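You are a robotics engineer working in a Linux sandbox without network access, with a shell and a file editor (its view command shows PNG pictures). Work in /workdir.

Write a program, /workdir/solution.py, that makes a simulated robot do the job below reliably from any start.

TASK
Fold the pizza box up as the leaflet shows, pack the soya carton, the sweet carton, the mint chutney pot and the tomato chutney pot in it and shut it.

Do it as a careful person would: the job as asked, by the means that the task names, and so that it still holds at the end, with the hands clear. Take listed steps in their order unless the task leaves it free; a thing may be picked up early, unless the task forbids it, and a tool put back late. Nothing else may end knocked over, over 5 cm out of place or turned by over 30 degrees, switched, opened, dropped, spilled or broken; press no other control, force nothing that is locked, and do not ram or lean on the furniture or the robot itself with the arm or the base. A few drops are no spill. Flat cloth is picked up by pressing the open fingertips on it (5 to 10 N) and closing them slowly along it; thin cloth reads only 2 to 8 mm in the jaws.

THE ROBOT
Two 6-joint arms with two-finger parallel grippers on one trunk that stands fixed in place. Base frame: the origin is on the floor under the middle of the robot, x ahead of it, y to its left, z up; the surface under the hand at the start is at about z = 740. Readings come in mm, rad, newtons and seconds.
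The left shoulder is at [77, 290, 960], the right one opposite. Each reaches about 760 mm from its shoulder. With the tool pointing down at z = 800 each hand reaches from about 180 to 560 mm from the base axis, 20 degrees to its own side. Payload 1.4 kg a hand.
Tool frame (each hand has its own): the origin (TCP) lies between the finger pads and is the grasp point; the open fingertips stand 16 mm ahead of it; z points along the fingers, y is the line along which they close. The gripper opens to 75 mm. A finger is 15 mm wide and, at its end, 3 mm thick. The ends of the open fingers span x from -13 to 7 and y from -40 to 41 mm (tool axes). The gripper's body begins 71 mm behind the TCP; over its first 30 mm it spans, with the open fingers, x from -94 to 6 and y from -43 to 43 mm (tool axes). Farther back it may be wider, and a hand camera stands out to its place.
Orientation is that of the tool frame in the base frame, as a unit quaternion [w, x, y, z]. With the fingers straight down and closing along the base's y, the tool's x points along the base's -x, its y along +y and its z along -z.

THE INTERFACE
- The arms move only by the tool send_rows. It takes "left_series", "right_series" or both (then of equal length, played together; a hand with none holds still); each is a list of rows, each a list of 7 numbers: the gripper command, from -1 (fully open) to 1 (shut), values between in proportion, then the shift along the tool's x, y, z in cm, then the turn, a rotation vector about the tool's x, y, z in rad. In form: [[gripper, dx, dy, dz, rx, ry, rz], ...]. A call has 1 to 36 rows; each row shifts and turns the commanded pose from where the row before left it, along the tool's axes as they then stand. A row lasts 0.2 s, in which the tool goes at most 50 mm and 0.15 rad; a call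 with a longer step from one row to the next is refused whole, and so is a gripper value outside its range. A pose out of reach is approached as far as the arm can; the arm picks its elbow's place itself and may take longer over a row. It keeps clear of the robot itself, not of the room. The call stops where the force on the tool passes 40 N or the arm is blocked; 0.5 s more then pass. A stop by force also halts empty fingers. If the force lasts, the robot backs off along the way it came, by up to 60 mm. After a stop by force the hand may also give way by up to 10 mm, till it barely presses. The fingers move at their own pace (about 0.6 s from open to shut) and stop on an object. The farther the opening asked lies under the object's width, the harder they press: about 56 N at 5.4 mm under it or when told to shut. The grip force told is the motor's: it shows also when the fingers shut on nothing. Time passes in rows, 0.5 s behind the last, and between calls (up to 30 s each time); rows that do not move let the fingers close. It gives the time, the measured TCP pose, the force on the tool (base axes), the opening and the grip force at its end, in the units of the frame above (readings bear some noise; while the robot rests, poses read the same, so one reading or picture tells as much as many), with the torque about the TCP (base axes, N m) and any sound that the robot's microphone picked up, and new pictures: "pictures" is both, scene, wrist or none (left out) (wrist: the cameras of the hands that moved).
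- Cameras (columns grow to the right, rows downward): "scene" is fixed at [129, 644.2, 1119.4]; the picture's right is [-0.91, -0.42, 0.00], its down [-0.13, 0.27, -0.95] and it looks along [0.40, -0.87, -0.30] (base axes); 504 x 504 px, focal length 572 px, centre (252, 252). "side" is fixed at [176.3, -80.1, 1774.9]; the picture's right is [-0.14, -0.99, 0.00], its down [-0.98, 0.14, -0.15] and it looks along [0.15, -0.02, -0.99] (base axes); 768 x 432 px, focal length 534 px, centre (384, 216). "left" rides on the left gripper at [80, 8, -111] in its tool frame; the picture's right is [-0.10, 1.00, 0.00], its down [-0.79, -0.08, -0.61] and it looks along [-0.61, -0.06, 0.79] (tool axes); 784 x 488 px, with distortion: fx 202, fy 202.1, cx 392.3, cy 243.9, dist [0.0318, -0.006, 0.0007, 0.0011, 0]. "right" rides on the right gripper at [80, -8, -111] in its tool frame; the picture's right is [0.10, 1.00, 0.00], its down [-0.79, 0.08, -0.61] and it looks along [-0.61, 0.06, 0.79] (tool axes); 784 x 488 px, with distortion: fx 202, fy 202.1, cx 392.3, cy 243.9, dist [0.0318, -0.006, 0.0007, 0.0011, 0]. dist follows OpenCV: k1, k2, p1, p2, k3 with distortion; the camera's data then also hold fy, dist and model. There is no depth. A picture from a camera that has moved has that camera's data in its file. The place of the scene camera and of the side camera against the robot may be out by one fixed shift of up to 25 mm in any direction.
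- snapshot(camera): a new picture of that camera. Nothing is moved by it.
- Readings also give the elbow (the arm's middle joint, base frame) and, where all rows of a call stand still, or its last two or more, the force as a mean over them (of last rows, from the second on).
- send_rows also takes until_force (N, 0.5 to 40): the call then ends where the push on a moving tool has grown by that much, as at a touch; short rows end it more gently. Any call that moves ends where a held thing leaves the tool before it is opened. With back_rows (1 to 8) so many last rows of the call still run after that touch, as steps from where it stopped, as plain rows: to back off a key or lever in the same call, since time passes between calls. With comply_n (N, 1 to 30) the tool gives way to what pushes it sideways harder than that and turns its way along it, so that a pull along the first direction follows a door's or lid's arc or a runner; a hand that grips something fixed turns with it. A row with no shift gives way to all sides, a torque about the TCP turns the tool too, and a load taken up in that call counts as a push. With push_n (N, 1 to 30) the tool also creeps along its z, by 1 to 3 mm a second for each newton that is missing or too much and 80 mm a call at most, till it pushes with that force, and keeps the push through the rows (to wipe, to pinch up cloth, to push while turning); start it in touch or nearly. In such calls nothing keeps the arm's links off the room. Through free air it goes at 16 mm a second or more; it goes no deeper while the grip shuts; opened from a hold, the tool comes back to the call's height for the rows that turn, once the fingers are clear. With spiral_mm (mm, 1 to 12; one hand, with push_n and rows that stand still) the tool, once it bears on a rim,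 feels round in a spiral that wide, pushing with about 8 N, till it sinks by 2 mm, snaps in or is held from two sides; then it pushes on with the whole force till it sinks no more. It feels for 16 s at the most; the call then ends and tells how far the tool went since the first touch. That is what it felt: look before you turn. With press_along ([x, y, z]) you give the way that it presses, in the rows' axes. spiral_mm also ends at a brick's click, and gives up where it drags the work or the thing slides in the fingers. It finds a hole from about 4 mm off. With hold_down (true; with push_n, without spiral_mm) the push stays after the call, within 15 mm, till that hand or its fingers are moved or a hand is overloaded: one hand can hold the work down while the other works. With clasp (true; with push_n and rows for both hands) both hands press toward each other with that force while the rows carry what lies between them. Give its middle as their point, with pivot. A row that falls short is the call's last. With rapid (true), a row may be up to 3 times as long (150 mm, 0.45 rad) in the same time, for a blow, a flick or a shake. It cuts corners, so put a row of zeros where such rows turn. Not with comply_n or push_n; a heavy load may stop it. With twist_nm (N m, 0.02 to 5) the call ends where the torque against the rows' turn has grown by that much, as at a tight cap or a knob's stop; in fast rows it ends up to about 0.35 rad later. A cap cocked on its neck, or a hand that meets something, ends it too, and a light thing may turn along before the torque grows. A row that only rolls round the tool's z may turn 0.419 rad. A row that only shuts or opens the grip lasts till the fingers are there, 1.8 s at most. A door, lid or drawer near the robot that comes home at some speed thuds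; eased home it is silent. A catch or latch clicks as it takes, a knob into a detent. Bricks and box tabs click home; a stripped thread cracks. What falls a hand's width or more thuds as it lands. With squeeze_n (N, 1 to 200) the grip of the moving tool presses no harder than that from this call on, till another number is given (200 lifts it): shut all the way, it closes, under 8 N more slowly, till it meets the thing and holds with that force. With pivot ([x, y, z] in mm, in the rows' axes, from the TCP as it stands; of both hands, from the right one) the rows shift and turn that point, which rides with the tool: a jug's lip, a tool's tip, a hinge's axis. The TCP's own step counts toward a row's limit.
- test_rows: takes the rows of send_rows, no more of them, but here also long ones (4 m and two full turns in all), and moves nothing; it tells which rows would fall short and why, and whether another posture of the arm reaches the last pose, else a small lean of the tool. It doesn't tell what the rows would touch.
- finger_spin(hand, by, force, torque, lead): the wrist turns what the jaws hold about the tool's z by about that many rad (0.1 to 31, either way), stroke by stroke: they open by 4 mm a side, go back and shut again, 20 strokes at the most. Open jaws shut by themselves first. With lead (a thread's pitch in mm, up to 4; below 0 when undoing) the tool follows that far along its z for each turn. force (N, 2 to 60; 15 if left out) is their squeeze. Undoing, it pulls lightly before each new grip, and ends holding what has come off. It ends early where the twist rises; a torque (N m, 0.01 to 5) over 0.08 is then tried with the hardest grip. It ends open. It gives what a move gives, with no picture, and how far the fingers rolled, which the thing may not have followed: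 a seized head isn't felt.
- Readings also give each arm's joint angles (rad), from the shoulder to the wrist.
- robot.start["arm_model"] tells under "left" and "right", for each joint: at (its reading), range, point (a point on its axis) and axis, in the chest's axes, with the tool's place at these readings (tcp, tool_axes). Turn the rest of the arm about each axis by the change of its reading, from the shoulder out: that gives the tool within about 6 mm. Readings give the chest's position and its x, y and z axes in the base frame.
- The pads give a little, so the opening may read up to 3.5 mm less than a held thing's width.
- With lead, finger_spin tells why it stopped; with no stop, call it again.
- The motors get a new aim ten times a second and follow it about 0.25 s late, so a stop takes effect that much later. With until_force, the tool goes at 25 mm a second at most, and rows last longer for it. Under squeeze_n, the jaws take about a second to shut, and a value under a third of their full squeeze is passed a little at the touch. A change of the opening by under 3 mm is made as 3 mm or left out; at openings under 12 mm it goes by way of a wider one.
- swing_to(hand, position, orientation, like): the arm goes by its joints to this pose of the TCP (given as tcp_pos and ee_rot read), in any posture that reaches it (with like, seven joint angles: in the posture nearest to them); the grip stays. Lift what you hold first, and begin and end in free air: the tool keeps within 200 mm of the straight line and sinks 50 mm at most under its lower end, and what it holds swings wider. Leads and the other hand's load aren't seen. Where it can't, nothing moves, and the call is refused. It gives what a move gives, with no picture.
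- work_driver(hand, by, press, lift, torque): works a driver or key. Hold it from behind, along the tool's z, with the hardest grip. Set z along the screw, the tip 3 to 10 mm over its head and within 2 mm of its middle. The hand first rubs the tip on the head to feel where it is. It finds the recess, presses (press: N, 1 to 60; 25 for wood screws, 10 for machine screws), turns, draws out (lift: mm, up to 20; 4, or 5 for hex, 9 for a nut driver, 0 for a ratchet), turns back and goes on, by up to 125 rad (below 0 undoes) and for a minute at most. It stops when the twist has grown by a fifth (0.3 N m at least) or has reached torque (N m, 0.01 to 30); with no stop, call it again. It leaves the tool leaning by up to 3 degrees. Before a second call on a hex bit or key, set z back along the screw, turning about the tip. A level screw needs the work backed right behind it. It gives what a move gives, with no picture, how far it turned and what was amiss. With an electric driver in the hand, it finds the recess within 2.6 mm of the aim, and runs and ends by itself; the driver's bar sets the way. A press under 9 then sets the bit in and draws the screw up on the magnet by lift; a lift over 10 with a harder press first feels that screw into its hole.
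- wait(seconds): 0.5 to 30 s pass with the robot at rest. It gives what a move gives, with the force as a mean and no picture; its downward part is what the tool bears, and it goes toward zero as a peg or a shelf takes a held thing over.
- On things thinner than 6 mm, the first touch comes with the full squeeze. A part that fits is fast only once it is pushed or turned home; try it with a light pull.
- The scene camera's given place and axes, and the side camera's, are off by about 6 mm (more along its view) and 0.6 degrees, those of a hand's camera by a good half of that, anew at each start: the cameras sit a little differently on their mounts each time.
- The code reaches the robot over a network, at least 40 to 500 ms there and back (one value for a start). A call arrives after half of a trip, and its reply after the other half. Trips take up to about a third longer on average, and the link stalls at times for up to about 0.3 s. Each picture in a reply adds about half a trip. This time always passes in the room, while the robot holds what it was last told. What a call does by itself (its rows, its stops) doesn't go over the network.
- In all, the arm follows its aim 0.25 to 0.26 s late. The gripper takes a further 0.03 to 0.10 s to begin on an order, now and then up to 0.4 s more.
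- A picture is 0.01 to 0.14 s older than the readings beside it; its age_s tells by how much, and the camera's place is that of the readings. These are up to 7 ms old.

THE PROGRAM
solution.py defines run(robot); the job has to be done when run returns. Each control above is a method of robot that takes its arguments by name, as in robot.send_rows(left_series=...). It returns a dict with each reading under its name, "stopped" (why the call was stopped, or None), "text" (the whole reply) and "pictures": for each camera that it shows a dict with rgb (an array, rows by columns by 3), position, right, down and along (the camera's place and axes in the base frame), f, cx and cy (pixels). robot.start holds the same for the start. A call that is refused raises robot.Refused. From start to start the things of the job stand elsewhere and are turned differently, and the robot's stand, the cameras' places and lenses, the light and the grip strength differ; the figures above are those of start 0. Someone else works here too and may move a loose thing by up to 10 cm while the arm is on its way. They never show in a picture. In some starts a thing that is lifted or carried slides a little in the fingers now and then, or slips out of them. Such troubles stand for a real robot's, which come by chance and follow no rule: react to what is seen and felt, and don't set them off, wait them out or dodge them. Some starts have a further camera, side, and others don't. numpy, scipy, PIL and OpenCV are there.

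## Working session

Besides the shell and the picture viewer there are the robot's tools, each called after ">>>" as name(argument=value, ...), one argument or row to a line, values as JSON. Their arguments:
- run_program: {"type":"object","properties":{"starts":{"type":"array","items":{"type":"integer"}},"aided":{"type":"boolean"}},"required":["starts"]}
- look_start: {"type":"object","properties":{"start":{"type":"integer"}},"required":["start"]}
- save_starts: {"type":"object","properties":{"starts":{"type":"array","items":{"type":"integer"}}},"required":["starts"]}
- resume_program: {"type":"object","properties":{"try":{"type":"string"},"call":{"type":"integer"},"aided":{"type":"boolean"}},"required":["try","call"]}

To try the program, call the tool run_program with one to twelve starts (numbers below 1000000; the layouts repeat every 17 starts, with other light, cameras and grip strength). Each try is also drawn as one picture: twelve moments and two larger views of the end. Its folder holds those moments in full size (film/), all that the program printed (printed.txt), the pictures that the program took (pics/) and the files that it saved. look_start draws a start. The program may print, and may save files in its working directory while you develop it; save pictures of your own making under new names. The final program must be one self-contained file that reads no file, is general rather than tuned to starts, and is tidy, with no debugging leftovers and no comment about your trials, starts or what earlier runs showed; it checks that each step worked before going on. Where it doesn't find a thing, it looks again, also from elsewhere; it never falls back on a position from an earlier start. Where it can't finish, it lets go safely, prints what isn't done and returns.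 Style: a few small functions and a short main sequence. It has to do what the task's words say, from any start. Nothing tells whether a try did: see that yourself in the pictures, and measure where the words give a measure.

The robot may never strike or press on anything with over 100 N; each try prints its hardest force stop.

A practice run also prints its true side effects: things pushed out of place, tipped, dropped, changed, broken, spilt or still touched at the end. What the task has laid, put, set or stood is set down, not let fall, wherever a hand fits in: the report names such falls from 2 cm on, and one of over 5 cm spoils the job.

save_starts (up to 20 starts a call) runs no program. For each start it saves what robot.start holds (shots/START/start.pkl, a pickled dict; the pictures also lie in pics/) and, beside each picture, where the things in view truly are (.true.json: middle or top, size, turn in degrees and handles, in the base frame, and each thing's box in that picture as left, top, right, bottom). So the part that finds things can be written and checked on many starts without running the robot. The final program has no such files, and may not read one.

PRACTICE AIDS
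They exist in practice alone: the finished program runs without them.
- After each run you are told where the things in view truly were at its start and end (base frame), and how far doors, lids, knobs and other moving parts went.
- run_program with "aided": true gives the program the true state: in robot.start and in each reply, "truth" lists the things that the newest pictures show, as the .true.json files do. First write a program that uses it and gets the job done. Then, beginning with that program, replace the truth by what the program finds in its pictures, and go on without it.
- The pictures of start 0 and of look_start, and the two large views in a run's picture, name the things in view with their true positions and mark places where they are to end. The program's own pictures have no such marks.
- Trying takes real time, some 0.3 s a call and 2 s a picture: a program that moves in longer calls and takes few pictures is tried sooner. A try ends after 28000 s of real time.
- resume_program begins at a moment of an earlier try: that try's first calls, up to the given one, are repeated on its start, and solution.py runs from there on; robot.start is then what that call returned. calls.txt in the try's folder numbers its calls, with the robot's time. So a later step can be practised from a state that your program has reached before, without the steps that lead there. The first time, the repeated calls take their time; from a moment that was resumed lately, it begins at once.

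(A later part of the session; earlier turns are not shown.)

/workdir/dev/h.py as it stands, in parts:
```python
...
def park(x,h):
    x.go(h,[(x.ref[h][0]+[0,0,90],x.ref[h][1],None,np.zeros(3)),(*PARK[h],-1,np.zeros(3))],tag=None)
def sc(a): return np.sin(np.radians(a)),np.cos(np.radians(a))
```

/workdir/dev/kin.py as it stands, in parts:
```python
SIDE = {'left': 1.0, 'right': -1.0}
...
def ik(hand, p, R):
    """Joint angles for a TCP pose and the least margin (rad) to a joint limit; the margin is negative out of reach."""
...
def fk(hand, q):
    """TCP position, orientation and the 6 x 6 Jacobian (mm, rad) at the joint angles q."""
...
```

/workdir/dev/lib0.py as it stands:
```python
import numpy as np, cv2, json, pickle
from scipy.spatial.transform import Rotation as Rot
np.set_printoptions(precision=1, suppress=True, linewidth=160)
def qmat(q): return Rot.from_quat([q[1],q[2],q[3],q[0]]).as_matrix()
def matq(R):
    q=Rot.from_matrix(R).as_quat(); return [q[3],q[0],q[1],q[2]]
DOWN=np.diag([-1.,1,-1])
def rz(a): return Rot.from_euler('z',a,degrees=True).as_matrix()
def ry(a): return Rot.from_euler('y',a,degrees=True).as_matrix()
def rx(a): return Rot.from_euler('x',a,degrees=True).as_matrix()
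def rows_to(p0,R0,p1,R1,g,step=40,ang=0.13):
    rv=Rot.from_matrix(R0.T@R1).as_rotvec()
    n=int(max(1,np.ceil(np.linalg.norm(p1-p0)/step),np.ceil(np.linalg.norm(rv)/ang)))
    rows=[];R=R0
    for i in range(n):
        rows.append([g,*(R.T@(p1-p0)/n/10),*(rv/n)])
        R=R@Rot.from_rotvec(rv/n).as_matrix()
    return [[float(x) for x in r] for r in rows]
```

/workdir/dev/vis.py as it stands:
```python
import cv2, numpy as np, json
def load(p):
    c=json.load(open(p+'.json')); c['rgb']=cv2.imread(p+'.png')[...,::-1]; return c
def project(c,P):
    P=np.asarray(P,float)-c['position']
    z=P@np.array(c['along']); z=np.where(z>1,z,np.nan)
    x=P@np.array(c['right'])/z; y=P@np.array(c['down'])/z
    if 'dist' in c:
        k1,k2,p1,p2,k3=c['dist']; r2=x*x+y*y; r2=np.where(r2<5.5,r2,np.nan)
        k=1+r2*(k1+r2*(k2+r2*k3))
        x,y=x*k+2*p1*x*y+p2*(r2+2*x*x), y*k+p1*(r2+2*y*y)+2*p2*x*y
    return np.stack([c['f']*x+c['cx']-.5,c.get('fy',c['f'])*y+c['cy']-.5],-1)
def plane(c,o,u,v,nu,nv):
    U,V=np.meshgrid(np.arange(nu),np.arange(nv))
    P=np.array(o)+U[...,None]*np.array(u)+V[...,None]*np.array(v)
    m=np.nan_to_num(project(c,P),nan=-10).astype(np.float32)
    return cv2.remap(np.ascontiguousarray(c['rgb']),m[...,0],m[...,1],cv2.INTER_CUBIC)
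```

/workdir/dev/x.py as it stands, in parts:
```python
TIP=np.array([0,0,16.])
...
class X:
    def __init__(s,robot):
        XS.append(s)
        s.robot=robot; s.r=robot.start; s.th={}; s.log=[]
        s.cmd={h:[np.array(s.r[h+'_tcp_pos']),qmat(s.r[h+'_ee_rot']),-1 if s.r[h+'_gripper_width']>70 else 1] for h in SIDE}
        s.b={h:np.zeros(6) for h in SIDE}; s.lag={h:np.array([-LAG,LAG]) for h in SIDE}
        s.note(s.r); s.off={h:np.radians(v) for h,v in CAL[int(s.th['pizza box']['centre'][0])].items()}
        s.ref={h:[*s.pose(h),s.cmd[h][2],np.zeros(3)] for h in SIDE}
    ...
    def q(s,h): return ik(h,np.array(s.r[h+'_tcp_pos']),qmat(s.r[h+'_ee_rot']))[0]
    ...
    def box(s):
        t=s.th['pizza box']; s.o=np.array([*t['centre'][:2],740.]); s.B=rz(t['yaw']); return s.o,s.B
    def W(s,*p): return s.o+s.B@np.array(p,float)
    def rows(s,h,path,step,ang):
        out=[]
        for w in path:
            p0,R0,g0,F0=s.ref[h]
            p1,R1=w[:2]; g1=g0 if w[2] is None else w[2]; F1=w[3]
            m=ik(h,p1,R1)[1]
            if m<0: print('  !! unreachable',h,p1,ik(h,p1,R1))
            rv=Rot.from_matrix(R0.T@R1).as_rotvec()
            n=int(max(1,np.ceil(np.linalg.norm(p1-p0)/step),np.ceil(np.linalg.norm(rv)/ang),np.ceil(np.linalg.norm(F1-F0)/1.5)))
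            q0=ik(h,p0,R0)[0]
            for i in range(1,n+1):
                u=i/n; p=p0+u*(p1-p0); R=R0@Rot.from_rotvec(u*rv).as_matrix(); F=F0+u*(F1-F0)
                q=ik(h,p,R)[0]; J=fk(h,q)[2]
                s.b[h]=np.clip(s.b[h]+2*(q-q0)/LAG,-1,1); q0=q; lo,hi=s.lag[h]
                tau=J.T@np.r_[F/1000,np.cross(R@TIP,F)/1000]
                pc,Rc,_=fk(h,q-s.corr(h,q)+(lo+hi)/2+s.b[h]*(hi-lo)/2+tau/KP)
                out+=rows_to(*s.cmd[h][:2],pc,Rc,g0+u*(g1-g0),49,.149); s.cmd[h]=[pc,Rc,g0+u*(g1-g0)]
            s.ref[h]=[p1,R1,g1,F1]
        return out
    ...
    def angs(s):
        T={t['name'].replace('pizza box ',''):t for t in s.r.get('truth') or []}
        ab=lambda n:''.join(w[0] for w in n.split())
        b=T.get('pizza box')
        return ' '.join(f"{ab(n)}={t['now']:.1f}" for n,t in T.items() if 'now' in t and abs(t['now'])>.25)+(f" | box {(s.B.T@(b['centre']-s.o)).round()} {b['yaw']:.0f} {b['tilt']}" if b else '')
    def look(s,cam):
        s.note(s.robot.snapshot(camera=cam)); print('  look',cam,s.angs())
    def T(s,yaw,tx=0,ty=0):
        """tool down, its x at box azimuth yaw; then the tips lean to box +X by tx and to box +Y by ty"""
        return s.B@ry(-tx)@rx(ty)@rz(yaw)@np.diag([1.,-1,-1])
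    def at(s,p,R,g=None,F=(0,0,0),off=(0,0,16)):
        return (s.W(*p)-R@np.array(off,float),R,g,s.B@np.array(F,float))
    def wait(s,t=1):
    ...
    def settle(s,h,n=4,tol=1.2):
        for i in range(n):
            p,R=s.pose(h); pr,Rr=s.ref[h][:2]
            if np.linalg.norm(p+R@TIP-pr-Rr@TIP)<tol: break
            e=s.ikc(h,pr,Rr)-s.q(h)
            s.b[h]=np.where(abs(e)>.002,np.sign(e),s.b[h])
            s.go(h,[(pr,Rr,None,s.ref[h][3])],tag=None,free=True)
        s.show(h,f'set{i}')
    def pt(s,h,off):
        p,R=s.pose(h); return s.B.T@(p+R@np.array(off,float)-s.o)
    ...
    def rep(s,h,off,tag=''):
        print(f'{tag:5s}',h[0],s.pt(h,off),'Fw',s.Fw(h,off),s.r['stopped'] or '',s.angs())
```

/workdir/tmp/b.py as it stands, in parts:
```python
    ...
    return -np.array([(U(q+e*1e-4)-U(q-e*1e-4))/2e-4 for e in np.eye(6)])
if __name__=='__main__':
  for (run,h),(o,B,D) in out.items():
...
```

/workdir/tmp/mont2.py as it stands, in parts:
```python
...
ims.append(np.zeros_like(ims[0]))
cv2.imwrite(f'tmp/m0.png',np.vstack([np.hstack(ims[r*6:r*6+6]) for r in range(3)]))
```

```bash
cd /workdir; ./pr | sed 's/| box \[0. 0. 1.\] -166 0//'
```

```text
runs/019_start3
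-- lift [ 105. -147.    0.] -90 12 4
set0  l tip [ 105.8 -117.2   17.9] err [0.8 0.1 0.1] F [ 0. -2.  1.] w 75   
down  l [ 105.8 -153.2    1.5] Fw [-0.2 -0.4  1.9]   
slid  l [ 102.3 -133.8    6. ] Fw [-0.2 -0.5  1.2]   
pre   l [  96.5 -103.2   14.2] Fw [-0.2 -0.2 -0.2]   
6     l [  96.3 -101.2   20. ] Fw [-0.1 -0.1 -1.4]   
12    l [ 94.8 -97.1  30.6] Fw [-0.4  0.  -0.1]   
18    l [ 95.2 -98.1  35.2] Fw [-0.4  0.4 -0.5]   
rel   l [  93.9 -121.5   37. ] Fw [-0.2  0.2  0.6]   
down  l [ 104.7 -151.3    1.9] Fw [-0.3 -0.5  1.7]   
in    l [ 105.8 -145.6    2.2] Fw [ 0.1 -1.6  0.8]   | box [-0. -1.  1.] -166 0
30    l [ 104.7 -134.7   22. ] Fw [ 0.  -0.7 -0.2]   | box [-0. -1.  1.] -166 0
rel   l [ 104.4 -168.8    5.2] Fw [-0.3 -0.2  0. ]   | box [-0. -1.  1.] -166 0
60    l [ 105.8 -135.7   35.3] Fw [-0.5 -2.8  0.3]  rfe=33.2 
rel   l [ 103.9 -168.4    3.8] Fw [-0.3  0.1 -0.9]  rfe=12.6 
90    l [104.3 -90.1  45.1] Fw [-0.2 -1.  -0.5]  rfe=86.3 
rel   l [ 104.8 -154.7    3.9] Fw [-0.2  0.1 -1.1]  rfe=42.5 
110   l [104.5 -74.3  44.4] Fw [-0.2 -0.8  0.2]  rfe=108.1 | box [-0. -1.  1.] -166 0
rel   l [ 104.3 -148.    15.3] Fw [-0.3 -0.2  0.1]  rfe=53.9 | box [-0. -1.  1.] -166 0
130   l [105.2 -58.2  36.9] Fw [-0.1 -0.5  0.2]  rfe=131.0 | box [-0. -1.  1.] -166 0
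rel   l [ 105.1 -135.7   24.9] Fw [-0.2 -0.1 -0.3]  rfe=68.9 | box [-0. -1.  1.] -166 0
150   l [105.1 -46.3  25.6] Fw [-0.  -0.6  0.2]  rfe=152.2 | box [-0. -1.  1.] -166 0
rel   l [ 105.2 -121.4   29.8] Fw [-0.2  0.1 -0.4]  rfe=80.9 | box [-0. -1.  1.] -166 0
  wait rfe=80.9 | box [-0. -1.  1.] -166 0
set3  r tip [103.8  12.7  11. ] err [ 0.4  2.7 -1. ] F [-1.  1.  2.] w 75  rfe=80.8 | box [-0.  4.  1.] -166 0
press r [144.9   8.4  -0.2] Fw [-2.5 -1.4 16.8]  rfe=80.8 | box [-0.  4.  1.] -166 0
       in [70.   8.4  2.8] w 74.6 0.0
sq    r [146.1   8.6  -0.4] Fw [-2.6 -1.3 16.3]  rfe=80.8 | box [4. 3. 1.] -166 0
56.9
1     r [145.9   8.4   0.9] Fw [-2.9 -1.1 15.3]  rs=1.5 rfe=80.8 | box [4. 3. 1.] -166 0
       in [70.9  8.4  2.2] w 56.9 5.1
-2    r [146.4   7.8   4.6] Fw [-3.  -1.1 14.7]  rs=4.7 rfe=80.8 | box [3. 3. 1.] -166 0
       in [71.4  7.6  2.1] w 54.5 7.8
-5    r [145.8   7.8   8.2] Fw [-2.9 -1.1 14.9]  rs=8.3 rfe=80.8 | box [3. 3. 1.] -166 0
       in [71.1  7.8  1.5] w 54.3 7.5
-8    r [145.5   7.5  11.4] Fw [-3.1 -1.1 14.6]  rs=11.3 rfe=80.8 | box [3. 3. 1.] -166 0
       in [71.2  7.5  1.2] w 54.2 6.7
-12   r [144.2   7.5  16.1] Fw [-2.9 -1.  13.5]  rs=15.1 rfe=80.8 | box [3. 3. 1.] -166 0
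       in [70.8  7.4  1.1] w 54.0 5.6
-16   r [135.8   7.1  17.3] Fw [-2.4 -0.6 11.6]  rs=0.9 rfe=80.8 | box [4. 3. 1.] -166 0
       in [63.3  7.  -1.6] w 35.2 0.1
-20   r [127.7   6.8  16.6] Fw [-2.7 -0.3 10. ]  rs=0.9 rfe=80.8 | box [5. 3. 1.] -166 0
       in [55.8  6.  -4.8] w 15.4 0.1
  look scene rs=0.9 rfe=80.8 | box [5. 3. 1.] -166 0
```

```bash
cd /workdir; python3 - <<'EOF'
s=open('/workdir/dev/x.py').read()
s=s.replace("np.cross(R@TIP,F)","np.cross(R@(w[4] if len(w)>4 else TIP),F)")
s=s.replace("return (s.W(*p)-R@np.array(off,float),R,g,s.B@np.array(F,float))","return (s.W(*p)-R@np.array(off,float),R,g,s.B@np.array(F,float),np.array(off,float))")
s=s.replace("""+(f" | box {(s.B.T@(b['centre']-s.o)).round()} {b['yaw']:.0f} {b['tilt']}" if b else '')""","""+(f" | box {(s.B.T@(b['centre']-s.o)).round()} {b['yaw']:.0f} {b['tilt']}" if b and (np.linalg.norm(np.array(b['centre'])-s.o-[0,0,1.5])>1.2 or b['tilt'] or abs(rz(b['yaw'])-s.B).max()>.01) else '')""")
s=s.replace("if 'now' in t and abs(t['now'])>.25)","if 'now' in t and s.chg(n,t['now']))")
s=s.replace("    def look(","""    def chg(s,n,v):
        if abs(s.seen.get(n,0)-v)<.5: return False
        s.seen[n]=v; return True
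    def look(""").replace("XS.append(s)","XS.append(s); s.seen={}")
s=s.replace("ab=lambda n:''.join(w[0] for w in n.split())","ab=lambda n:{'left lid wing':'lw','right lid wing':'rw','lid':'lid','lid flap':'flap'}.get(n,''.join(w[0] for w in n.split()))")
open('/workdir/dev/x.py','w').write(s)
EOF
cat >> dev/h.py <<'EOF'
def hold(x,h,P,R,f=18):
    P=np.array([*P,0.]); x.go(h,[x.at(P+[0,0,110],R,1),x.at(P+[0,0,20],R)],free=True,tag=None)
    x.go(h,[x.at(P+[0,0,3],R),x.at(P+[0,0,3],R,F=(0,0,-f))],step=5,tag=None,pictures='wrist')
def pinch_lift(x,h,E,az,yaw,N=12,Fz=22,psi=(-8,-16,-24),gap=3.5,ang=.05):
    """E edge point, az outward azimuth, yaw of the tool's x"""
    n=rz(az)[:,0]; sg=np.sign((rz(yaw)@[0,-1,0])@n); inner=(0,-37.5*sg,16); E=np.array([*E,0.]); A=E+(gap-75)*n
    def go(z,t,g=None,F=0,tag=None,w=75,**k):
        R=x.B@rz(az)@ry(t)@rz(yaw-az)@np.diag([1.,-1,-1])
        x.go(h,[x.at(A+[0,0,z],R,g,off=(0,-w/2*sg,16),F=(0,0,-F))],tag=None,**k)
        w=x.r[h+'_gripper_width']
        if tag: print(f'{tag:6s}in',x.pt(h,(0,-w/2*sg,16)),'out',x.pt(h,(0,w/2*sg,16)),'w',w,x.r[h+'_grip_force'],x.r['stopped'] or '',x.angs())
        return w
    go(80,2,-1,free=True); go(14,2,step=20,free=True); x.settle(h)
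    go(3,2,step=3); go(3,3.3,F=Fz,tag='press',pictures='wrist')
    w=go(3,3.3,1,F=Fz,w=75-gap,still=5,squeeze_n=N,tag='sq')
    for t in psi: w=go(3,t,F=Fz,w=w,ang=ang,tag=str(t))
    go(3,t,-1,F=Fz,w=w,still=2); go(3,t,w=75); go(15,t,step=10); go(70,0,tag='off')
EOF
cat > dev/e2.py <<'EOF'
def overfold(x,sd,Y,a0,angs,dwell=0):
    h='right'; R=x.T(90,-5*sd); off=(0,37.5*sd,16)
    def go(p,tag=None,F=(0,0,0),**k):
        x.go(h,[x.at((sd*q[0],Y,q[1]),R,-1,off=off,F=F) for q in p],tag=None,**k)
        if tag: x.rep(h,off,tag)
    s,c=sc(a0); go([(86.5+50*c+10,80),(86.5+50*c+10,max(3,50*s-12))],free=True,step=20)
    for b in (30,45,60,75,90):
        s,c=sc(b)
        if b>a0: go([(86.5+50*c+3*s-1,50*s-min(12,b/3))],step=6,tag=str(b))
def run(robot):
    x=X(robot); x.box(); park(x,'right')
    hold(x,'left',(0,-110),x.T(-60,0,35))
    pinch_lift(x,'right',(136.5,20),0,90)
    x.box()
    pinch_lift(x,'right',(-136.5,20),180,90,N=16,Fz=26,psi=(-24,-35),ang=.1)
    x.box()
    overfold(x,1,20,x.th['right side']['now'],())
    x.look('scene')
EOF
./mk e2
```

```text
(no output)
```

>>> run_program(
  starts=[3],
  aided=true,
)

```text
start 3: the program ran to its end; ended at 58 s after 41 calls; force stops 0; side effects: none; picture: runs/020_start3/film.png
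truly, at the start (base frame, mm): pizza box middle [412.0, -172.0, 741.0], turned -166.0 degrees; soya carton middle [458.0, 156.0, 764.0], turned -88.0 degrees; pizza box inside top [413.0, -173.0, 743.0], turned -166.0 degrees; sweet carton middle [537.0, 159.0, 760.0], turned -88.0 degrees; mint chutney pot middle [305.0, 152.0, 763.0], turned -88.0 degrees; tomato chutney pot middle [380.0, 154.0, 763.0], turned -88.0 degrees; pizza box right front ear middle [276.0, -84.0, 741.0], turned to -0.0 degrees (shut 90.0, open 0.0); pizza box front wall middle [385.0, -58.0, 741.0], turned to -0.0 degrees (shut 90.0, open 0.0); pizza box wall top middle [378.0, -30.0, 741.0], turned to -0.0 degrees (shut 90.0, open 0.0); pizza box inner wall middle [372.0, -3.0, 741.0], turned to 0.0 degrees (shut 90.0, open 0.0); pizza box right side middle [304.0, -198.0, 741.0], turned to 0.0 degrees (shut 90.0, open 0.0); pizza box left front ear middle [493.0, -31.0, 741.0], turned to -0.0 degrees (shut 90.0, open 0.0); pizza box left side middle [521.0, -145.0, 741.0], turned to 0.0 degrees (shut 90.0, open 0.0); pizza box right back ear middle [331.0, -311.0, 741.0], turned to 0.0 degrees (shut 90.0, open 0.0); pizza box back wall middle [440.0, -285.0, 741.0], turned to -0.0 degrees (shut 90.0, open 0.0); snack board middle [420.0, 155.0, 744.0], turned -88.0 degrees
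truly, at the end (base frame, mm): pizza box middle [412.0, -172.0, 741.0], turned -166.0 degrees; soya carton middle [458.0, 156.0, 764.0], turned -88.0 degrees; pizza box inside top [413.0, -173.0, 743.0], turned -166.0 degrees; sweet carton middle [537.0, 159.0, 760.0], turned -88.0 degrees; mint chutney pot middle [305.0, 152.0, 763.0], turned -88.0 degrees; tomato chutney pot middle [380.0, 154.0, 763.0], turned -88.0 degrees; pizza box inner wall middle [372.0, -3.0, 741.0], turned to 0.0 degrees (shut 90.0, open 0.0); pizza box wall top middle [378.0, -30.0, 741.0], turned to -0.0 degrees (shut 90.0, open 0.0); pizza box front wall middle [385.0, -58.0, 741.0], turned to -0.0 degrees (shut 90.0, open 0.0); pizza box right front ear middle [276.0, -84.0, 741.0], turned to -0.0 degrees (shut 90.0, open 0.0); pizza box left front ear middle [493.0, -31.0, 741.0], turned to -0.0 degrees (shut 90.0, open 0.0); snack board middle [420.0, 155.0, 744.0], turned -88.0 degrees; pizza box right side middle [304.0, -198.0, 741.0], turned to 0.0 degrees (shut 90.0, open 0.0); pizza box left side middle [521.0, -145.0, 741.0], turned to 0.0 degrees (shut 90.0, open 0.0); pizza box right back ear middle [331.0, -311.0, 741.0], turned to 0.0 degrees (shut 90.0, open 0.0); pizza box right lid wing middle [368.0, -421.0, 741.0], turned to 0.0 degrees (shut 90.0, open 0.0)
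truly, parts that move: pizza box right front ear turns from 90 (shut) to 0 (open) degrees: -0 at the start, -0 to -0 on the way, -0 at the end; pizza box front wall turns from 90 (shut) to 0 (open) degrees: -0 at the start, -0 to -0 on the way, -0 at the end; pizza box wall top turns from 90 (shut) to 0 (open) degrees: -0 at the start, -0 to -0 on the way, -0 at the end; pizza box inner wall turns from 90 (shut) to 0 (open) degrees: 0 at the start, 0 to 0 on the way, 0 at the end; pizza box right side turns from 90 (shut) to 0 (open) degrees: 0 at the start, 0 to 0 on the way, 0 at the end; pizza box left front ear turns from 90 (shut) to 0 (open) degrees: -0 at the start, -0 to -0 on the way, -0 at the end; pizza box left side turns from 90 (shut) to 0 (open) degrees: 0 at the start, 0 to 0 on the way, 0 at the end; pizza box right back ear turns from 90 (shut) to 0 (open) degrees: 0 at the start, 0 to 0 on the way, 0 at the end
```

```bash
cd /workdir; ./pr
```

```text
runs/020_start3
  !! unreachable right [ 328.   -78.1 1043.1] (array([0.6, 0.4, 1. , 1.6, 1.5, 0.6]), np.float64(-0.09621153042310482))
  ## right hand out of reach, approached as far as the arm can : row 3 (row 3: joint 4 at its end (1 is at the shoulder); short by 32.0 mm and 0.0 rad)
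  ## left hand out of reach, approached as far as the arm can : row 17 (row 17: the arm would meet the other arm; short by 34.0 mm and 0.052 rad)
  ## left hand out of reach, approached as far as the arm can : row 1 (row 1: the arm would meet the other arm; short by 24.0 mm and 0.035 rad)
  ## right hand out of reach, approached as far as the arm can : row 1 (row 1: the arm would meet the other arm; short by 21.0 mm and 0.122 rad)
  ## right hand out of reach, approached as far as the arm can : row 4 (row 4: the arm would meet the other arm; short by 12.0 mm and 0.0 rad)
  ## right hand out of reach, approached as far as the arm can : row 1 (row 1: the arm would meet the other arm; short by 11.0 mm and 0.017 rad)
set3  r tip [  68.  -104.4  202.4] err [ -34.5 -124.4  189.7] F [-2. -0.  0.] w 75  
  ## right hand out of reach, approached as far as the arm can : row 1 (row 1: the arm would meet the other arm; short by 9.0 mm and 0.017 rad)
  ## right hand out of reach, approached as far as the arm can : row 1 (row 1: the arm would meet the other arm; short by 4.0 mm and 0.017 rad)
press in [ 77.1 -67.4 195.9] out [  59.4 -140.3  196.9] w 75.0 0.0  
sq    in [ 78.6 -74.  197.2] out [  66.4 -123.5  198.1] w 51.0 0.1  
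-8    in [ 78.  -40.4 202.3] out [ 71.4 -69.5 205.6] w 30.0 0.1  
-16   in [ 82.2 -11.1 205.4] out [ 80.6 -18.9 206.6] w 8.0 0.0  
-24   in [ 89.5  21.6 199. ] out [ 89.5  21.6 199. ] w 0.0 0.0  
  ## right hand out of reach, approached as far as the arm can : row 1 (row 1: joint 4 at its end (1 is at the shoulder); short by 7.0 mm and 0.105 rad)
off   in [ 83.  -12.5 268.2] out [ 66.8 -82.9 286.9] w 74.6 0.1  
set3  r tip [ 97.4 152.6 164.9] err [199.9 132.6 152.2] F [ 3. -1. -1.] w 75  
press in [62.6 74.1 98.5] out [ 70.7 143.3  71.8] w 74.6 0.1  
sq    in [ 70.2 112.1 103.8] out [ 76.  153.1  91.6] w 43.1 0.1  
-24   in [ 66.1  22.1 130.1] out [ 70.5  40.4 126.7] w 19.1 0.0  
-35   in [ 66.4 -19.2 124.3] out [ 66.4 -19.2 124.3] w 0.0 0.0  
off   in [ 89.5 113.5 230.8] out [100.2 185.2 211.9] w 75.0 0.0  
  ## right hand out of reach, approached as far as the arm can : row 3 (row 3: joint 4 at its end (1 is at the shoulder); short by 10.0 mm and 0.017 rad)
  ## right hand out of reach, approached as far as the arm can : row 1 (row 1: joint 4 at its end (1 is at the shoulder); short by 5.0 mm and 0.052 rad)
30    r [ 81.5  99.4 265.3] Fw [  0.8  42.1 227. ]  
  ## right hand out of reach, approached as far as the arm can : row 1 (row 1: joint 4 at its end (1 is at the shoulder); short by 9.0 mm and 0.017 rad)
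45    r [ 83.6 101.9 266.3] Fw [  0.   38.8 220.3]  
60    r [ 86.1 107.1 266.6] Fw [ -1.   40.1 220.8]  
75    r [ 88.5 110.7 266. ] Fw [ -2.2  49.3 230.9]  
90    r [ 91.1 122.5 265.3] Fw [ -2.5  50.1 234.5]  
  look scene 
```

```bash
cd /workdir; cat > tmp/mont3.py <<'EOF'
import sys; sys.path.insert(0,'/workdir/dev')
from fit0 import *
OUT=[(0,-196),(80.5,-196),(84,-148),(86.5,-141),(89,-147),(124.5,-147),(135,-126),(136.5,-88),(136.5,88),(135,126),(124.5,147),(84,147),(102.5,157.5),(115.5,175),(123.7,194),(123.7,291.5),(86,306),(76.5,315),(64.5,356),(0,356)]
OUT=np.array(OUT+[(-a,b) for a,b in OUT[::-1]])
def truth(n):
    T={}
    for f in glob.glob(f'/workdir/shots/{n}/pics/*.true.json'):
        for v in json.load(open(f)).values():
            if isinstance(v,list):
                for t in v: T[t['name']]=t
    return T
if __name__=='__main__':
  ims=[];S=3
  for n in range(17):
    c=load(f'shots/{n}/pics/000_side'); T=truth(n)
    im=plane(c,(780,520,740),(0,-S,0),(-S,0,0),420,260).copy()
    px=lambda P:np.int32(np.c_[(520-P[:,1])/S,(780-P[:,0])/S])
    b=T['pizza box']; P=OUT@rz(b['yaw'])[:2,:2].T+b['centre'][:2]
    cv2.polylines(im,[px(P)],True,(255,0,255),1)
    for x in (200,400,600): cv2.line(im,*map(tuple,px(np.array([[x,520],[x,-740]]))),(0,160,255),1)
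    cv2.line(im,*map(tuple,px(np.array([[780,0],[0,0]]))),(0,160,255),1)
    cv2.putText(im,str(n),(5,22),0,.8,(255,255,0),2); ims.append(im)
  ims+=[ims[0]*0]*3
  cv2.imwrite('tmp/m0.png',np.vstack([np.hstack(ims[i:i+4]) for i in range(0,20,4)])[...,::-1])
EOF
python3 tmp/mont3.py
```

```text
(no output)
```

View /workdir/tmp/m0.png

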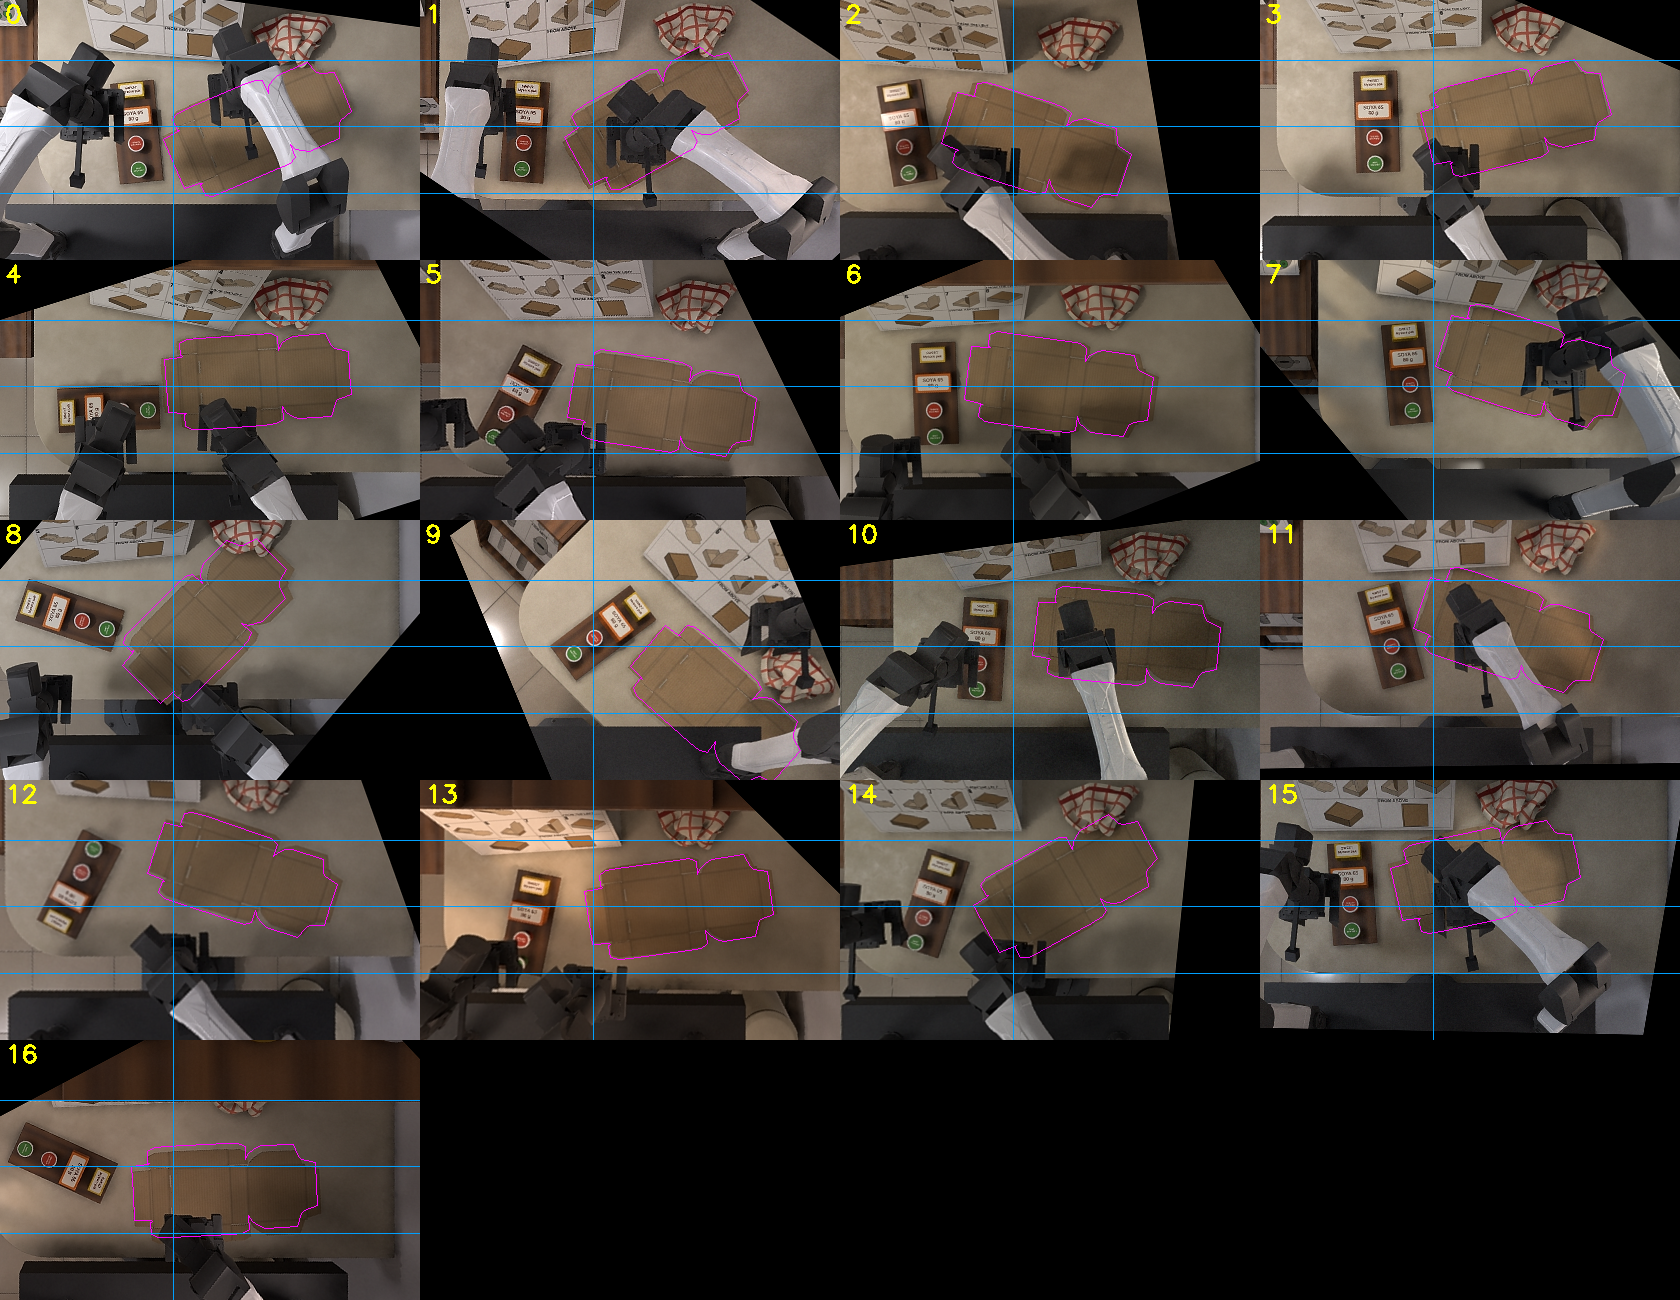

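```bash
cd /workdir; cat > dev/x.py <<'EOF'
TIP=np.array([0,0,16.]); Z=np.array([0,0,1.])
KP=np.array([80,80,80,10,10,10.])
LAG=np.array([6,12,13,8,7,7.])*1e-3
XS=[]
CAL={412:{'left':[1.8,-.6,.5,-3.5,1.1,-3.5],'right':[-1.3,-1.5,2.1,-3.1,-2.7,-1.5]},392:{'left':[-.4,-.3,1.2,-.9,-.2,-1.4],'right':[-.7,-.5,1.6,.4,-1.2,1.7]}}
HOME={'left':(np.array([270,330,960.]),rz(10)@DOWN),'right':(np.array([270,-400,960.]),rz(-10)@DOWN)}
AB={'left lid wing':'lw','right lid wing':'rw','lid':'lid','lid flap':'flap'}
def sc(a): return np.sin(np.radians(a)),np.cos(np.radians(a))
class X:
    def __init__(s,robot,state=None):
        XS.append(s); s.seen={}; s.robot=robot; s.r=robot.start; s.th={}; s.log=[]; s.cmd={}; s.ref={}
        s.b={h:np.zeros(6) for h in SIDE}; s.lag={h:np.array([-LAG,LAG]) for h in SIDE}
        if state: s.__dict__.update(state); s.note(s.r); return
        s.note(s.r); s.off={h:np.radians(v) for h,v in CAL[int(s.th['pizza box']['centre'][0])].items()}; s.box()
        for h in ('left','right') if s.r['left_tcp_pos'][1]>-s.r['right_tcp_pos'][1] else ('right','left'): s.swing(h,*HOME[h])
    def state(s): return {k:getattr(s,k) for k in 'seen th cmd ref b lag off o B'.split()}
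    def swing(s,h,p,R):
        q0=s.q(h); q=ik(h,p,R)[0]; pc,Rc,_=fk(h,q-s.corr(h,q)); g=s.cmd[h][2] if h in s.cmd else -1
        s.cmd[h]=[pc,Rc,g]; s.ref[h]=[p,R,g,np.zeros(3)]; s.b[h]=np.clip((q-q0)/LAG,-1,1)
        s.note(s.robot.swing_to(hand=h,position=[float(v) for v in pc],orientation=[float(v) for v in matq(Rc)],like=[float(v) for v in np.insert(q,2,0)]))
    def corr(s,h,q):
        return s.off[h]+[-.0033*s.b[h][0],.0013*(8.6*np.sin(q[1])+5.3*np.sin(q[1]+q[2]-.24)+1.5*np.sin(q[1:4].sum())-9),0,0,0,0]
    def q(s,h): return ik(h,np.array(s.r[h+'_tcp_pos']),qmat(s.r[h+'_ee_rot']))[0]
    def pose(s,h): q=s.q(h); return fk(h,q+s.corr(h,q))[:2]
    def ikc(s,h,p,R): q=ik(h,p,R)[0]; return q-s.corr(h,q)
    def note(s,r):
        s.r=r if 'left_tcp_pos' in r else {**s.r,**r}
        s.log.append(dict(cmd={h:list(v) for h,v in s.cmd.items()},b=dict(s.b),r={k:v for k,v in r.items() if k!='pictures'}))
        for t in r.get('truth') or []: s.th[t['name'].replace('pizza box ','')]=t
        for k,v in r.items():
            if not (k.startswith(('left_','right_','chest','stopped')) or 'allow a turn' in k or k in('t','text','truth','pictures','arm_model','taken')):
                print('  ##',k,':',str(v)[:200])
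                if 'out of reach' in k: raise RuntimeError('short')
        if r.get('stopped'): print('  ## stopped',r['stopped'])
    def box(s):
        t=s.th['pizza box']; s.o=np.array([*t['centre'][:2],740.]); s.B=rz(t['yaw']); return s.o,s.B
    def W(s,*p): return s.o+s.B@np.array(p,float)
    def rows(s,h,path,step,ang,joint=False):
        out=[]
        for w in path:
            p0,R0,g0,F0=s.ref[h]
            p1,R1=w[:2]; g1=g0 if w[2] is None else w[2]; F1=w[3]; off=w[4] if len(w)>4 else TIP
            q1,m=ik(h,p1,R1)
            if ik(h,*fk(h,q1-s.corr(h,q1))[:2])[1]<0 or m<-.06: raise RuntimeError(f'unreachable {h} {p1} {q1.round(2)} {m:.2f}')
            rv=Rot.from_matrix(R0.T@R1).as_rotvec(); qa=q0=ik(h,p0,R0)[0]
            n=int(max(1,np.ceil(np.linalg.norm(p1-p0)/step),np.ceil(np.linalg.norm(rv)/ang),np.ceil(np.linalg.norm(F1-F0)/2.5),np.ceil(abs(q1-q0).max()/ang)*joint))
            for i in range(1,n+1):
                u=i/n; R=R0@Rot.from_rotvec(u*rv).as_matrix(); p=(1-u)*(p0+R0@off)+u*(p1+R1@off)-R@off; F=F0+u*(F1-F0)
                q=qa+u*(q1-qa) if joint else ik(h,p,R)[0]; J=fk(h,q)[2]
                s.b[h]=np.clip(s.b[h]+2*(q-q0)/LAG,-1,1); q0=q; lo,hi=s.lag[h]
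                tau=J.T@np.r_[F/1000,np.cross(R@off,F)/1000]
                pc,Rc,_=fk(h,q-s.corr(h,q)+(lo+hi)/2+s.b[h]*(hi-lo)/2+tau/KP)
                out+=rows_to(*s.cmd[h][:2],pc,Rc,g0+u*(g1-g0),49,.149); s.cmd[h]=[pc,Rc,g0+u*(g1-g0)]
            s.ref[h]=[p1,R1,g1,F1]
        return out
    def go(s,h,path,step=35,ang=.11,still=0,tag=None,free=False,joint=False,**kw):
        q0=s.q(h)
        rows=s.rows(h,path,step,ang,joint); rows+=[[s.cmd[h][2],0,0,0,0,0,0]]*still
        for i in range(0,len(rows),36):
            k=dict(kw)
            if i+36<len(rows): k.pop('pictures',None)
            s.note(s.robot.send_rows(**{h+'_series':rows[i:i+36]},**k))
        if free:
            q=s.q(h); E=ik(h,*s.cmd[h][:2])[0]-q
            for j,d in enumerate(s.b[h]):
                k=int(d>0)
                if abs(d)>.95 and (d*(q[j]-q0[j])>.003 or d*E[j]>d*s.lag[h][k,j]): s.lag[h][k,j]=np.clip(E[j],-.04,.04)
        if tag is not None: s.rep(h,path[-1][4] if len(path[-1])>4 else TIP,tag)
        return s.r
    def travel(s,h,w,z=870,**kw):
        """up to height z, by joints to above w, down to w"""
        p,R=s.ref[h][:2]; up=lambda p:p+max(0,z-p[2])*Z
        s.go(h,[(up(p),R,None,np.zeros(3))]*int(p[2]<z-1)+[(up(w[0]),*w[1:])]+[w]*int(w[0][2]<z-1),joint=True,free=True,**kw)
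    def home(s,h): s.travel(h,(*HOME[h],-1,np.zeros(3)))
    def angs(s):
        T={t['name'].replace('pizza box ',''):t for t in s.r.get('truth') or []}; b=T.get('pizza box'); o=''
        for n,t in T.items():
            if 'now' in t and abs(s.seen.get(n,0)-t['now'])>=.5: s.seen[n]=t['now']; o+=f" {AB.get(n) or ''.join(w[0] for w in n.split())}={t['now']:.1f}"
        if b:
            v=np.r_[s.B.T@(b['centre']-s.o-1.5*Z),(b['yaw']-np.degrees(np.arctan2(s.B[1,0],s.B[0,0]))+180)%360-180,b['tilt']]
            if abs(v-s.seen.get('box',0)).max()>1.3: s.seen['box']=v; o+=f' box{v.round()}'
        return o
    def look(s,cam):
        s.note(s.robot.snapshot(camera=cam)); print('  look',cam,s.angs())
    def T(s,yaw,tilt=0,az=0):
        """tool down, its x at box azimuth yaw; then its top leans by tilt towards box azimuth az"""
        return s.B@rz(az)@ry(tilt)@rz(yaw-az)@np.diag([1.,-1,-1])
    def at(s,p,R,g=None,F=(0,0,0),off=(0,0,16)):
        return (s.W(*p)-R@np.array(off,float),R,g,s.B@np.array(F,float),np.array(off,float))
    def wait(s,t=1):
        s.note(s.robot.wait(seconds=t)); print('  wait',s.angs())
    def settle(s,h,n=4,tol=1.2):
        for i in range(n):
            p,R=s.pose(h); pr,Rr=s.ref[h][:2]
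            if np.linalg.norm(p+R@TIP-pr-Rr@TIP)<tol: break
            e=s.ikc(h,pr,Rr)-s.q(h)
            s.b[h]=np.where(abs(e)>.002,np.sign(e),s.b[h])
            s.go(h,[(pr,Rr,None,s.ref[h][3])],free=True)
    def pt(s,h,off=TIP):
        p,R=s.pose(h); return s.B.T@(p+R@np.array(off,float)-s.o)
    def w(s,h): return s.r[h+'_gripper_width']
    def Fw(s,h,off=TIP):
        """force on the tip (box axes), least squares weighted by each joint's friction"""
        q=s.q(h); p,R,J=fk(h,q); lo,hi=s.lag[h]
        E=ik(h,*s.cmd[h][:2])[0]-q-(lo+hi)/2-s.b[h]*(hi-lo)/2
        Jt=(J[:3]+np.cross(J[3:].T,R@np.array(off,float)).T)/1000
        w=1/(KP*LAG)
        return s.B.T@-np.linalg.lstsq(Jt.T*w[:,None],KP*E*w,rcond=None)[0]
    def rep(s,h,off=TIP,tag=''):
        print(f'{tag:5s}',h[0],s.pt(h,off),'F',s.Fw(h,off),'w%.0f'%s.w(h),s.angs())
EOF
cat > dev/h.py <<'EOF'
def hold(x,h,P,R,f=18,z=3):
    P=np.array([*P,0.]); x.travel(h,x.at(P+(z+17)*Z,R,1))
    x.go(h,[x.at(P+z*Z,R),x.at(P+z*Z,R,F=(0,0,-f))],step=5)
def pinch_lift(x,h,E,az,yaw,N=12,Fz=22,psi=(-8,-16,-24),gap=3.5,ang=.05):
    """E edge point, az outward azimuth, yaw of the tool's x"""
    n=rz(az)[:,0]; sg=np.sign((rz(yaw)@[0,-1,0])@n); E=np.array([*E,0.]); A=E+(gap-75)*n
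    at=lambda z,t,g=None,F=0,w=75:x.at(A+z*Z,x.T(yaw,t,az),g,off=(0,-w/2*sg,16),F=-F*Z)
    def go(z,t,g=None,F=0,tag=None,w=75,**k):
        x.go(h,[at(z,t,g,F,w)],**k); w=x.w(h)
        if tag: print(f'{tag:6s}in',x.pt(h,(0,-w/2*sg,16)),'out',x.pt(h,(0,w/2*sg,16)),'w',w,x.r[h+'_grip_force'],x.angs())
        return w
    x.travel(h,at(14,2,-1)); x.settle(h)
    go(3,2,step=3); go(3,3.3,F=Fz,tag='press',pictures='wrist')
    w=go(3,3.3,1,F=Fz,w=75-gap,still=5,squeeze_n=N,tag='sq')
    for t in psi: w=go(3,t,F=Fz,w=w,ang=ang,tag=str(t))
    go(3,t,-1,F=Fz,w=w,still=2); go(3,t,w=75); go(15,t,step=10); go(70,0,tag='off')
EOF
cat > dev/e2.py <<'EOF'
def run(robot):
    x=X(robot)
    for h in SIDE: print(h,1e3*(ik(h,*x.cmd[h][:2])[0]-x.q(h)),x.b[h])
    hold(x,'left',(0,-110),x.T(-60,35,-90))
    pinch_lift(x,'right',(136.5,20),0,90)
    x.box()
    pinch_lift(x,'right',(-136.5,20),180,90,N=16,Fz=26,psi=(-24,-35),ang=.1)
    x.look('scene')
EOF
./mk e2; cat > tmp/r.py <<'EOF'
import sys; sys.path.insert(0,'/workdir/dev')
from fit0 import *
def T(B,yaw,tilt=0,az=0): return B@rz(az)@ry(tilt)@rz(yaw-az)@np.diag([1.,-1,-1])
def M(h,o,yawB,p,yaw,tilt=0,az=0,off=(0,0,16)):
    B=rz(yawB); R=T(B,yaw,tilt,az); return ik(h,np.array([*o,740])+B@p-R@off,R)
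if __name__=='__main__':
  for o in ((380,-200),(400,-200),(420,-200),(400,-120)):
    print(o,'near',[round(M('right',o,180,(65,20,3),90,t,0,(0,-37,16))[1],2) for t in (0,-10,-20,-30,-40)],'far',[round(M('right',o,180,(-65,20,3),90,t,180,(0,37,16))[1],2) for t in (3,-20,-40)],
      'farwing',[round(M('right',o,180,(-53,240,3),y,3,180,(0,37*np.sign(y),16))[1],2) for y in (90,-90)],'nearwing',[round(M('right',o,180,(53,240,3),90,t,0,(0,-37,16))[1],2) for t in (0,-20,-30)],
      'flap',[round(M('right',o,180,(0,285,3),0,t,90,(0,37,16))[1],2) for t in (3,-20,-30)],'front L',[round(M('left',o,180,(0,-120,3),0,t,-90,(0,-37,16))[1],2) for t in (3,-20,-30)],'front R',[round(M('right',o,180,(0,-120,3),0,t,-90,(0,-37,16))[1],2) for t in (3,-20,-30)])
EOF
python3 tmp/r.py | sed 's/np.float64//g; s/[()]//g'
```

```text
380, -200 near [0.61, 0.79, 0.71, 0.48, 0.25] far [0.65, 0.8, 0.7] farwing [0.26, 0.63] nearwing [0.09, 0.19, 0.24] flap [0.74, 1.04, 1.04] front L [0.59, -0.31, -0.65] front R [0.67, 1.03, 1.06]
400, -200 near [0.68, 0.87, 0.67, 0.43, 0.19] far [0.58, 0.79, 0.78] farwing [0.27, 0.55] nearwing [0.12, 0.21, 0.25] flap [0.69, 0.98, 1.03] front L [0.51, -0.44, -0.77] front R [0.61, 0.97, 1.05]
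420, -200 near [0.76, 0.86, 0.62, 0.37, 0.12] far [0.5, 0.77, 0.76] farwing [0.28, 0.46] nearwing [0.15, 0.22, 0.26] flap [0.62, 0.92, 1.02] front L [0.4, -0.57, -0.9] front R [0.54, 0.91, 1.04]
400, -120 near [0.89, 0.84, 0.61, 0.37, 0.12] far [0.46, 0.96, 0.95] farwing [0.45, 0.64] nearwing [0.42, 0.44, 0.43] flap [0.81, 0.96, 0.99] front L [0.72, 0.13, -0.22] front R [0.34, 0.9, 1.09]
```

>>> run_program(
  starts=[3],
  aided=true,
)

```text
start 3: the program ran to its end; ended at 58 s after 34 calls; force stops 0; side effects: snack box front is still touched; picture: runs/021_start3/film.png
truly, at the start (base frame, mm): pizza box middle [412.0, -172.0, 741.0], turned -166.0 degrees; soya carton middle [458.0, 156.0, 764.0], turned -88.0 degrees; pizza box inside top [413.0, -173.0, 743.0], turned -166.0 degrees; sweet carton middle [537.0, 159.0, 760.0], turned -88.0 degrees; mint chutney pot middle [305.0, 152.0, 763.0], turned -88.0 degrees; tomato chutney pot middle [380.0, 154.0, 763.0], turned -88.0 degrees; pizza box right front ear middle [276.0, -84.0, 741.0], turned to -0.0 degrees (shut 90.0, open 0.0); pizza box front wall middle [385.0, -58.0, 741.0], turned to -0.0 degrees (shut 90.0, open 0.0); pizza box wall top middle [378.0, -30.0, 741.0], turned to -0.0 degrees (shut 90.0, open 0.0); pizza box inner wall middle [372.0, -3.0, 741.0], turned to 0.0 degrees (shut 90.0, open 0.0); pizza box right side middle [304.0, -198.0, 741.0], turned to 0.0 degrees (shut 90.0, open 0.0); pizza box left front ear middle [493.0, -31.0, 741.0], turned to -0.0 degrees (shut 90.0, open 0.0); pizza box left side middle [521.0, -145.0, 741.0], turned to 0.0 degrees (shut 90.0, open 0.0); pizza box right back ear middle [331.0, -311.0, 741.0], turned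 to 0.0 degrees (shut 90.0, open 0.0); pizza box back wall middle [440.0, -285.0, 741.0], turned to -0.0 degrees (shut 90.0, open 0.0); snack board middle [420.0, 155.0, 744.0], turned -88.0 degrees
truly, at the end (base frame, mm): pizza box middle [412.0, -172.0, 741.0], turned -166.0 degrees; soya carton middle [458.0, 156.0, 764.0], turned -88.0 degrees; pizza box inside top [413.0, -174.0, 743.0], turned -166.0 degrees; sweet carton middle [537.0, 159.0, 760.0], turned -88.0 degrees; mint chutney pot middle [305.0, 152.0, 763.0], turned -88.0 degrees; tomato chutney pot middle [380.0, 154.0, 763.0], turned -88.0 degrees; pizza box front wall middle [385.0, -59.0, 741.0], turned to -0.0 degrees (shut 90.0, open 0.0); pizza box wall top middle [378.0, -31.0, 742.0], turned to 0.2 degrees (shut 90.0, open 0.0); pizza box inner wall middle [372.0, -4.0, 742.0], turned to -0.0 degrees (shut 90.0, open 0.0); pizza box right front ear middle [277.0, -84.0, 746.0], turned to 0.0 degrees (shut 90.0, open 0.0); pizza box left front ear middle [493.0, -32.0, 742.0], turned to 0.2 degrees (shut 90.0, open 0.0); pizza box right side middle [304.0, -198.0, 746.0], turned to 10.5 degrees (shut 90.0, open 0.0); pizza box left side middle [521.0, -146.0, 742.0], turned to 0.0 degrees (shut 90.0, open 0.0); snack board middle [420.0, 155.0, 744.0], turned -88.0 degrees; pizza box back wall middle [440.0, -286.0, 742.0], turned to 0.0 degrees (shut 90.0, open 0.0); pizza box right back ear middle [331.0, -311.0, 746.0], turned to 0.0 degrees (shut 90.0, open 0.0)
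truly, parts that move: pizza box right front ear turns from 90 (shut) to 0 (open) degrees: -0 at the start, -0 to -0 on the way, 0 at the end; pizza box front wall turns from 90 (shut) to 0 (open) degrees: -0 at the start, -0 to -0 on the way, -0 at the end; pizza box wall top turns from 90 (shut) to 0 (open) degrees: -0 at the start, -0 to 0.2 on the way, 0.2 at the end; pizza box inner wall turns from 90 (shut) to 0 (open) degrees: 0 at the start, 0 to 0 on the way, -0 at the end; pizza box right side turns from 90 (shut) to 0 (open) degrees: 0 at the start, 0 to 33.3 on the way, 10.5 at the end; pizza box left front ear turns from 90 (shut) to 0 (open) degrees: -0 at the start, -0 to 0.2 on the way, 0.2 at the end; pizza box left side turns from 90 (shut) to 0 (open) degrees: 0 at the start, -0.1 to 0 on the way, 0 at the end; pizza box right back ear turns from 90 (shut) to 0 (open) degrees: 0 at the start, 0 to 0 on the way, 0 at the end
```

```bash
cd /workdir; ./pr
```

```text
runs/021_start3
left [  5.  -10.1   8.1   1.2   1.2   7.9] [ 1. -1.  1. -1. -1.  1.]
right [-2.2 -9.1  7.9 11.2  0.3 -1.3] [-1. -1.  1. -1. -1. -1.]
press in [72.8 20.2  0.5] out [147.1  20.4  -0.8] w 74.4 0.0 
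sq    in [79.4 19.5  0.5] out [138.5  19.8  -0.9] w 59.1 12.6 
-8    in [74.4 18.   2. ] out [131.8  18.5  11.9] w 58.3 8.6  rs=14.4
-16   in [73.6 17.9  2.6] out [128.4  18.3  20. ] w 57.5 14.0  rs=23.9
-24   in [72.6 17.4  2.8] out [123.7  17.8  27. ] w 56.5 8.2  rs=33.3
off   in [61.6 20.  71.1] out [136.1  19.8  70.7] w 74.5 0.1  rs=10.5
press in [-64.5  16.8   3.6] out [-137.9   17.9   -1. ] w 73.6 0.1 
sq    in [-86.8  16.2   0. ] out [-135.9   16.5   -0.6] w 49.1 6.0 
-24   in [-80.6  17.3  -1. ] out [-100.7   17.6    8.1] w 22.1 0.1 
-35   in [-74.4  16.7  -1.4] out [-74.4  16.7  -1.4] w 0.0 38.6 
  ## stops so far : 1
  ## stopped stopped in row 3 (right hand): the arm was blocked (hand on something outside); the commanded pose is now the measured one
  ## stops so far : 1
  ## stops so far : 1
  ## stops so far : 1
off   in [-122.2    8.9  242.7] out [-179.3    6.2  290.5] w 74.5 0.0 
  look scene 
```

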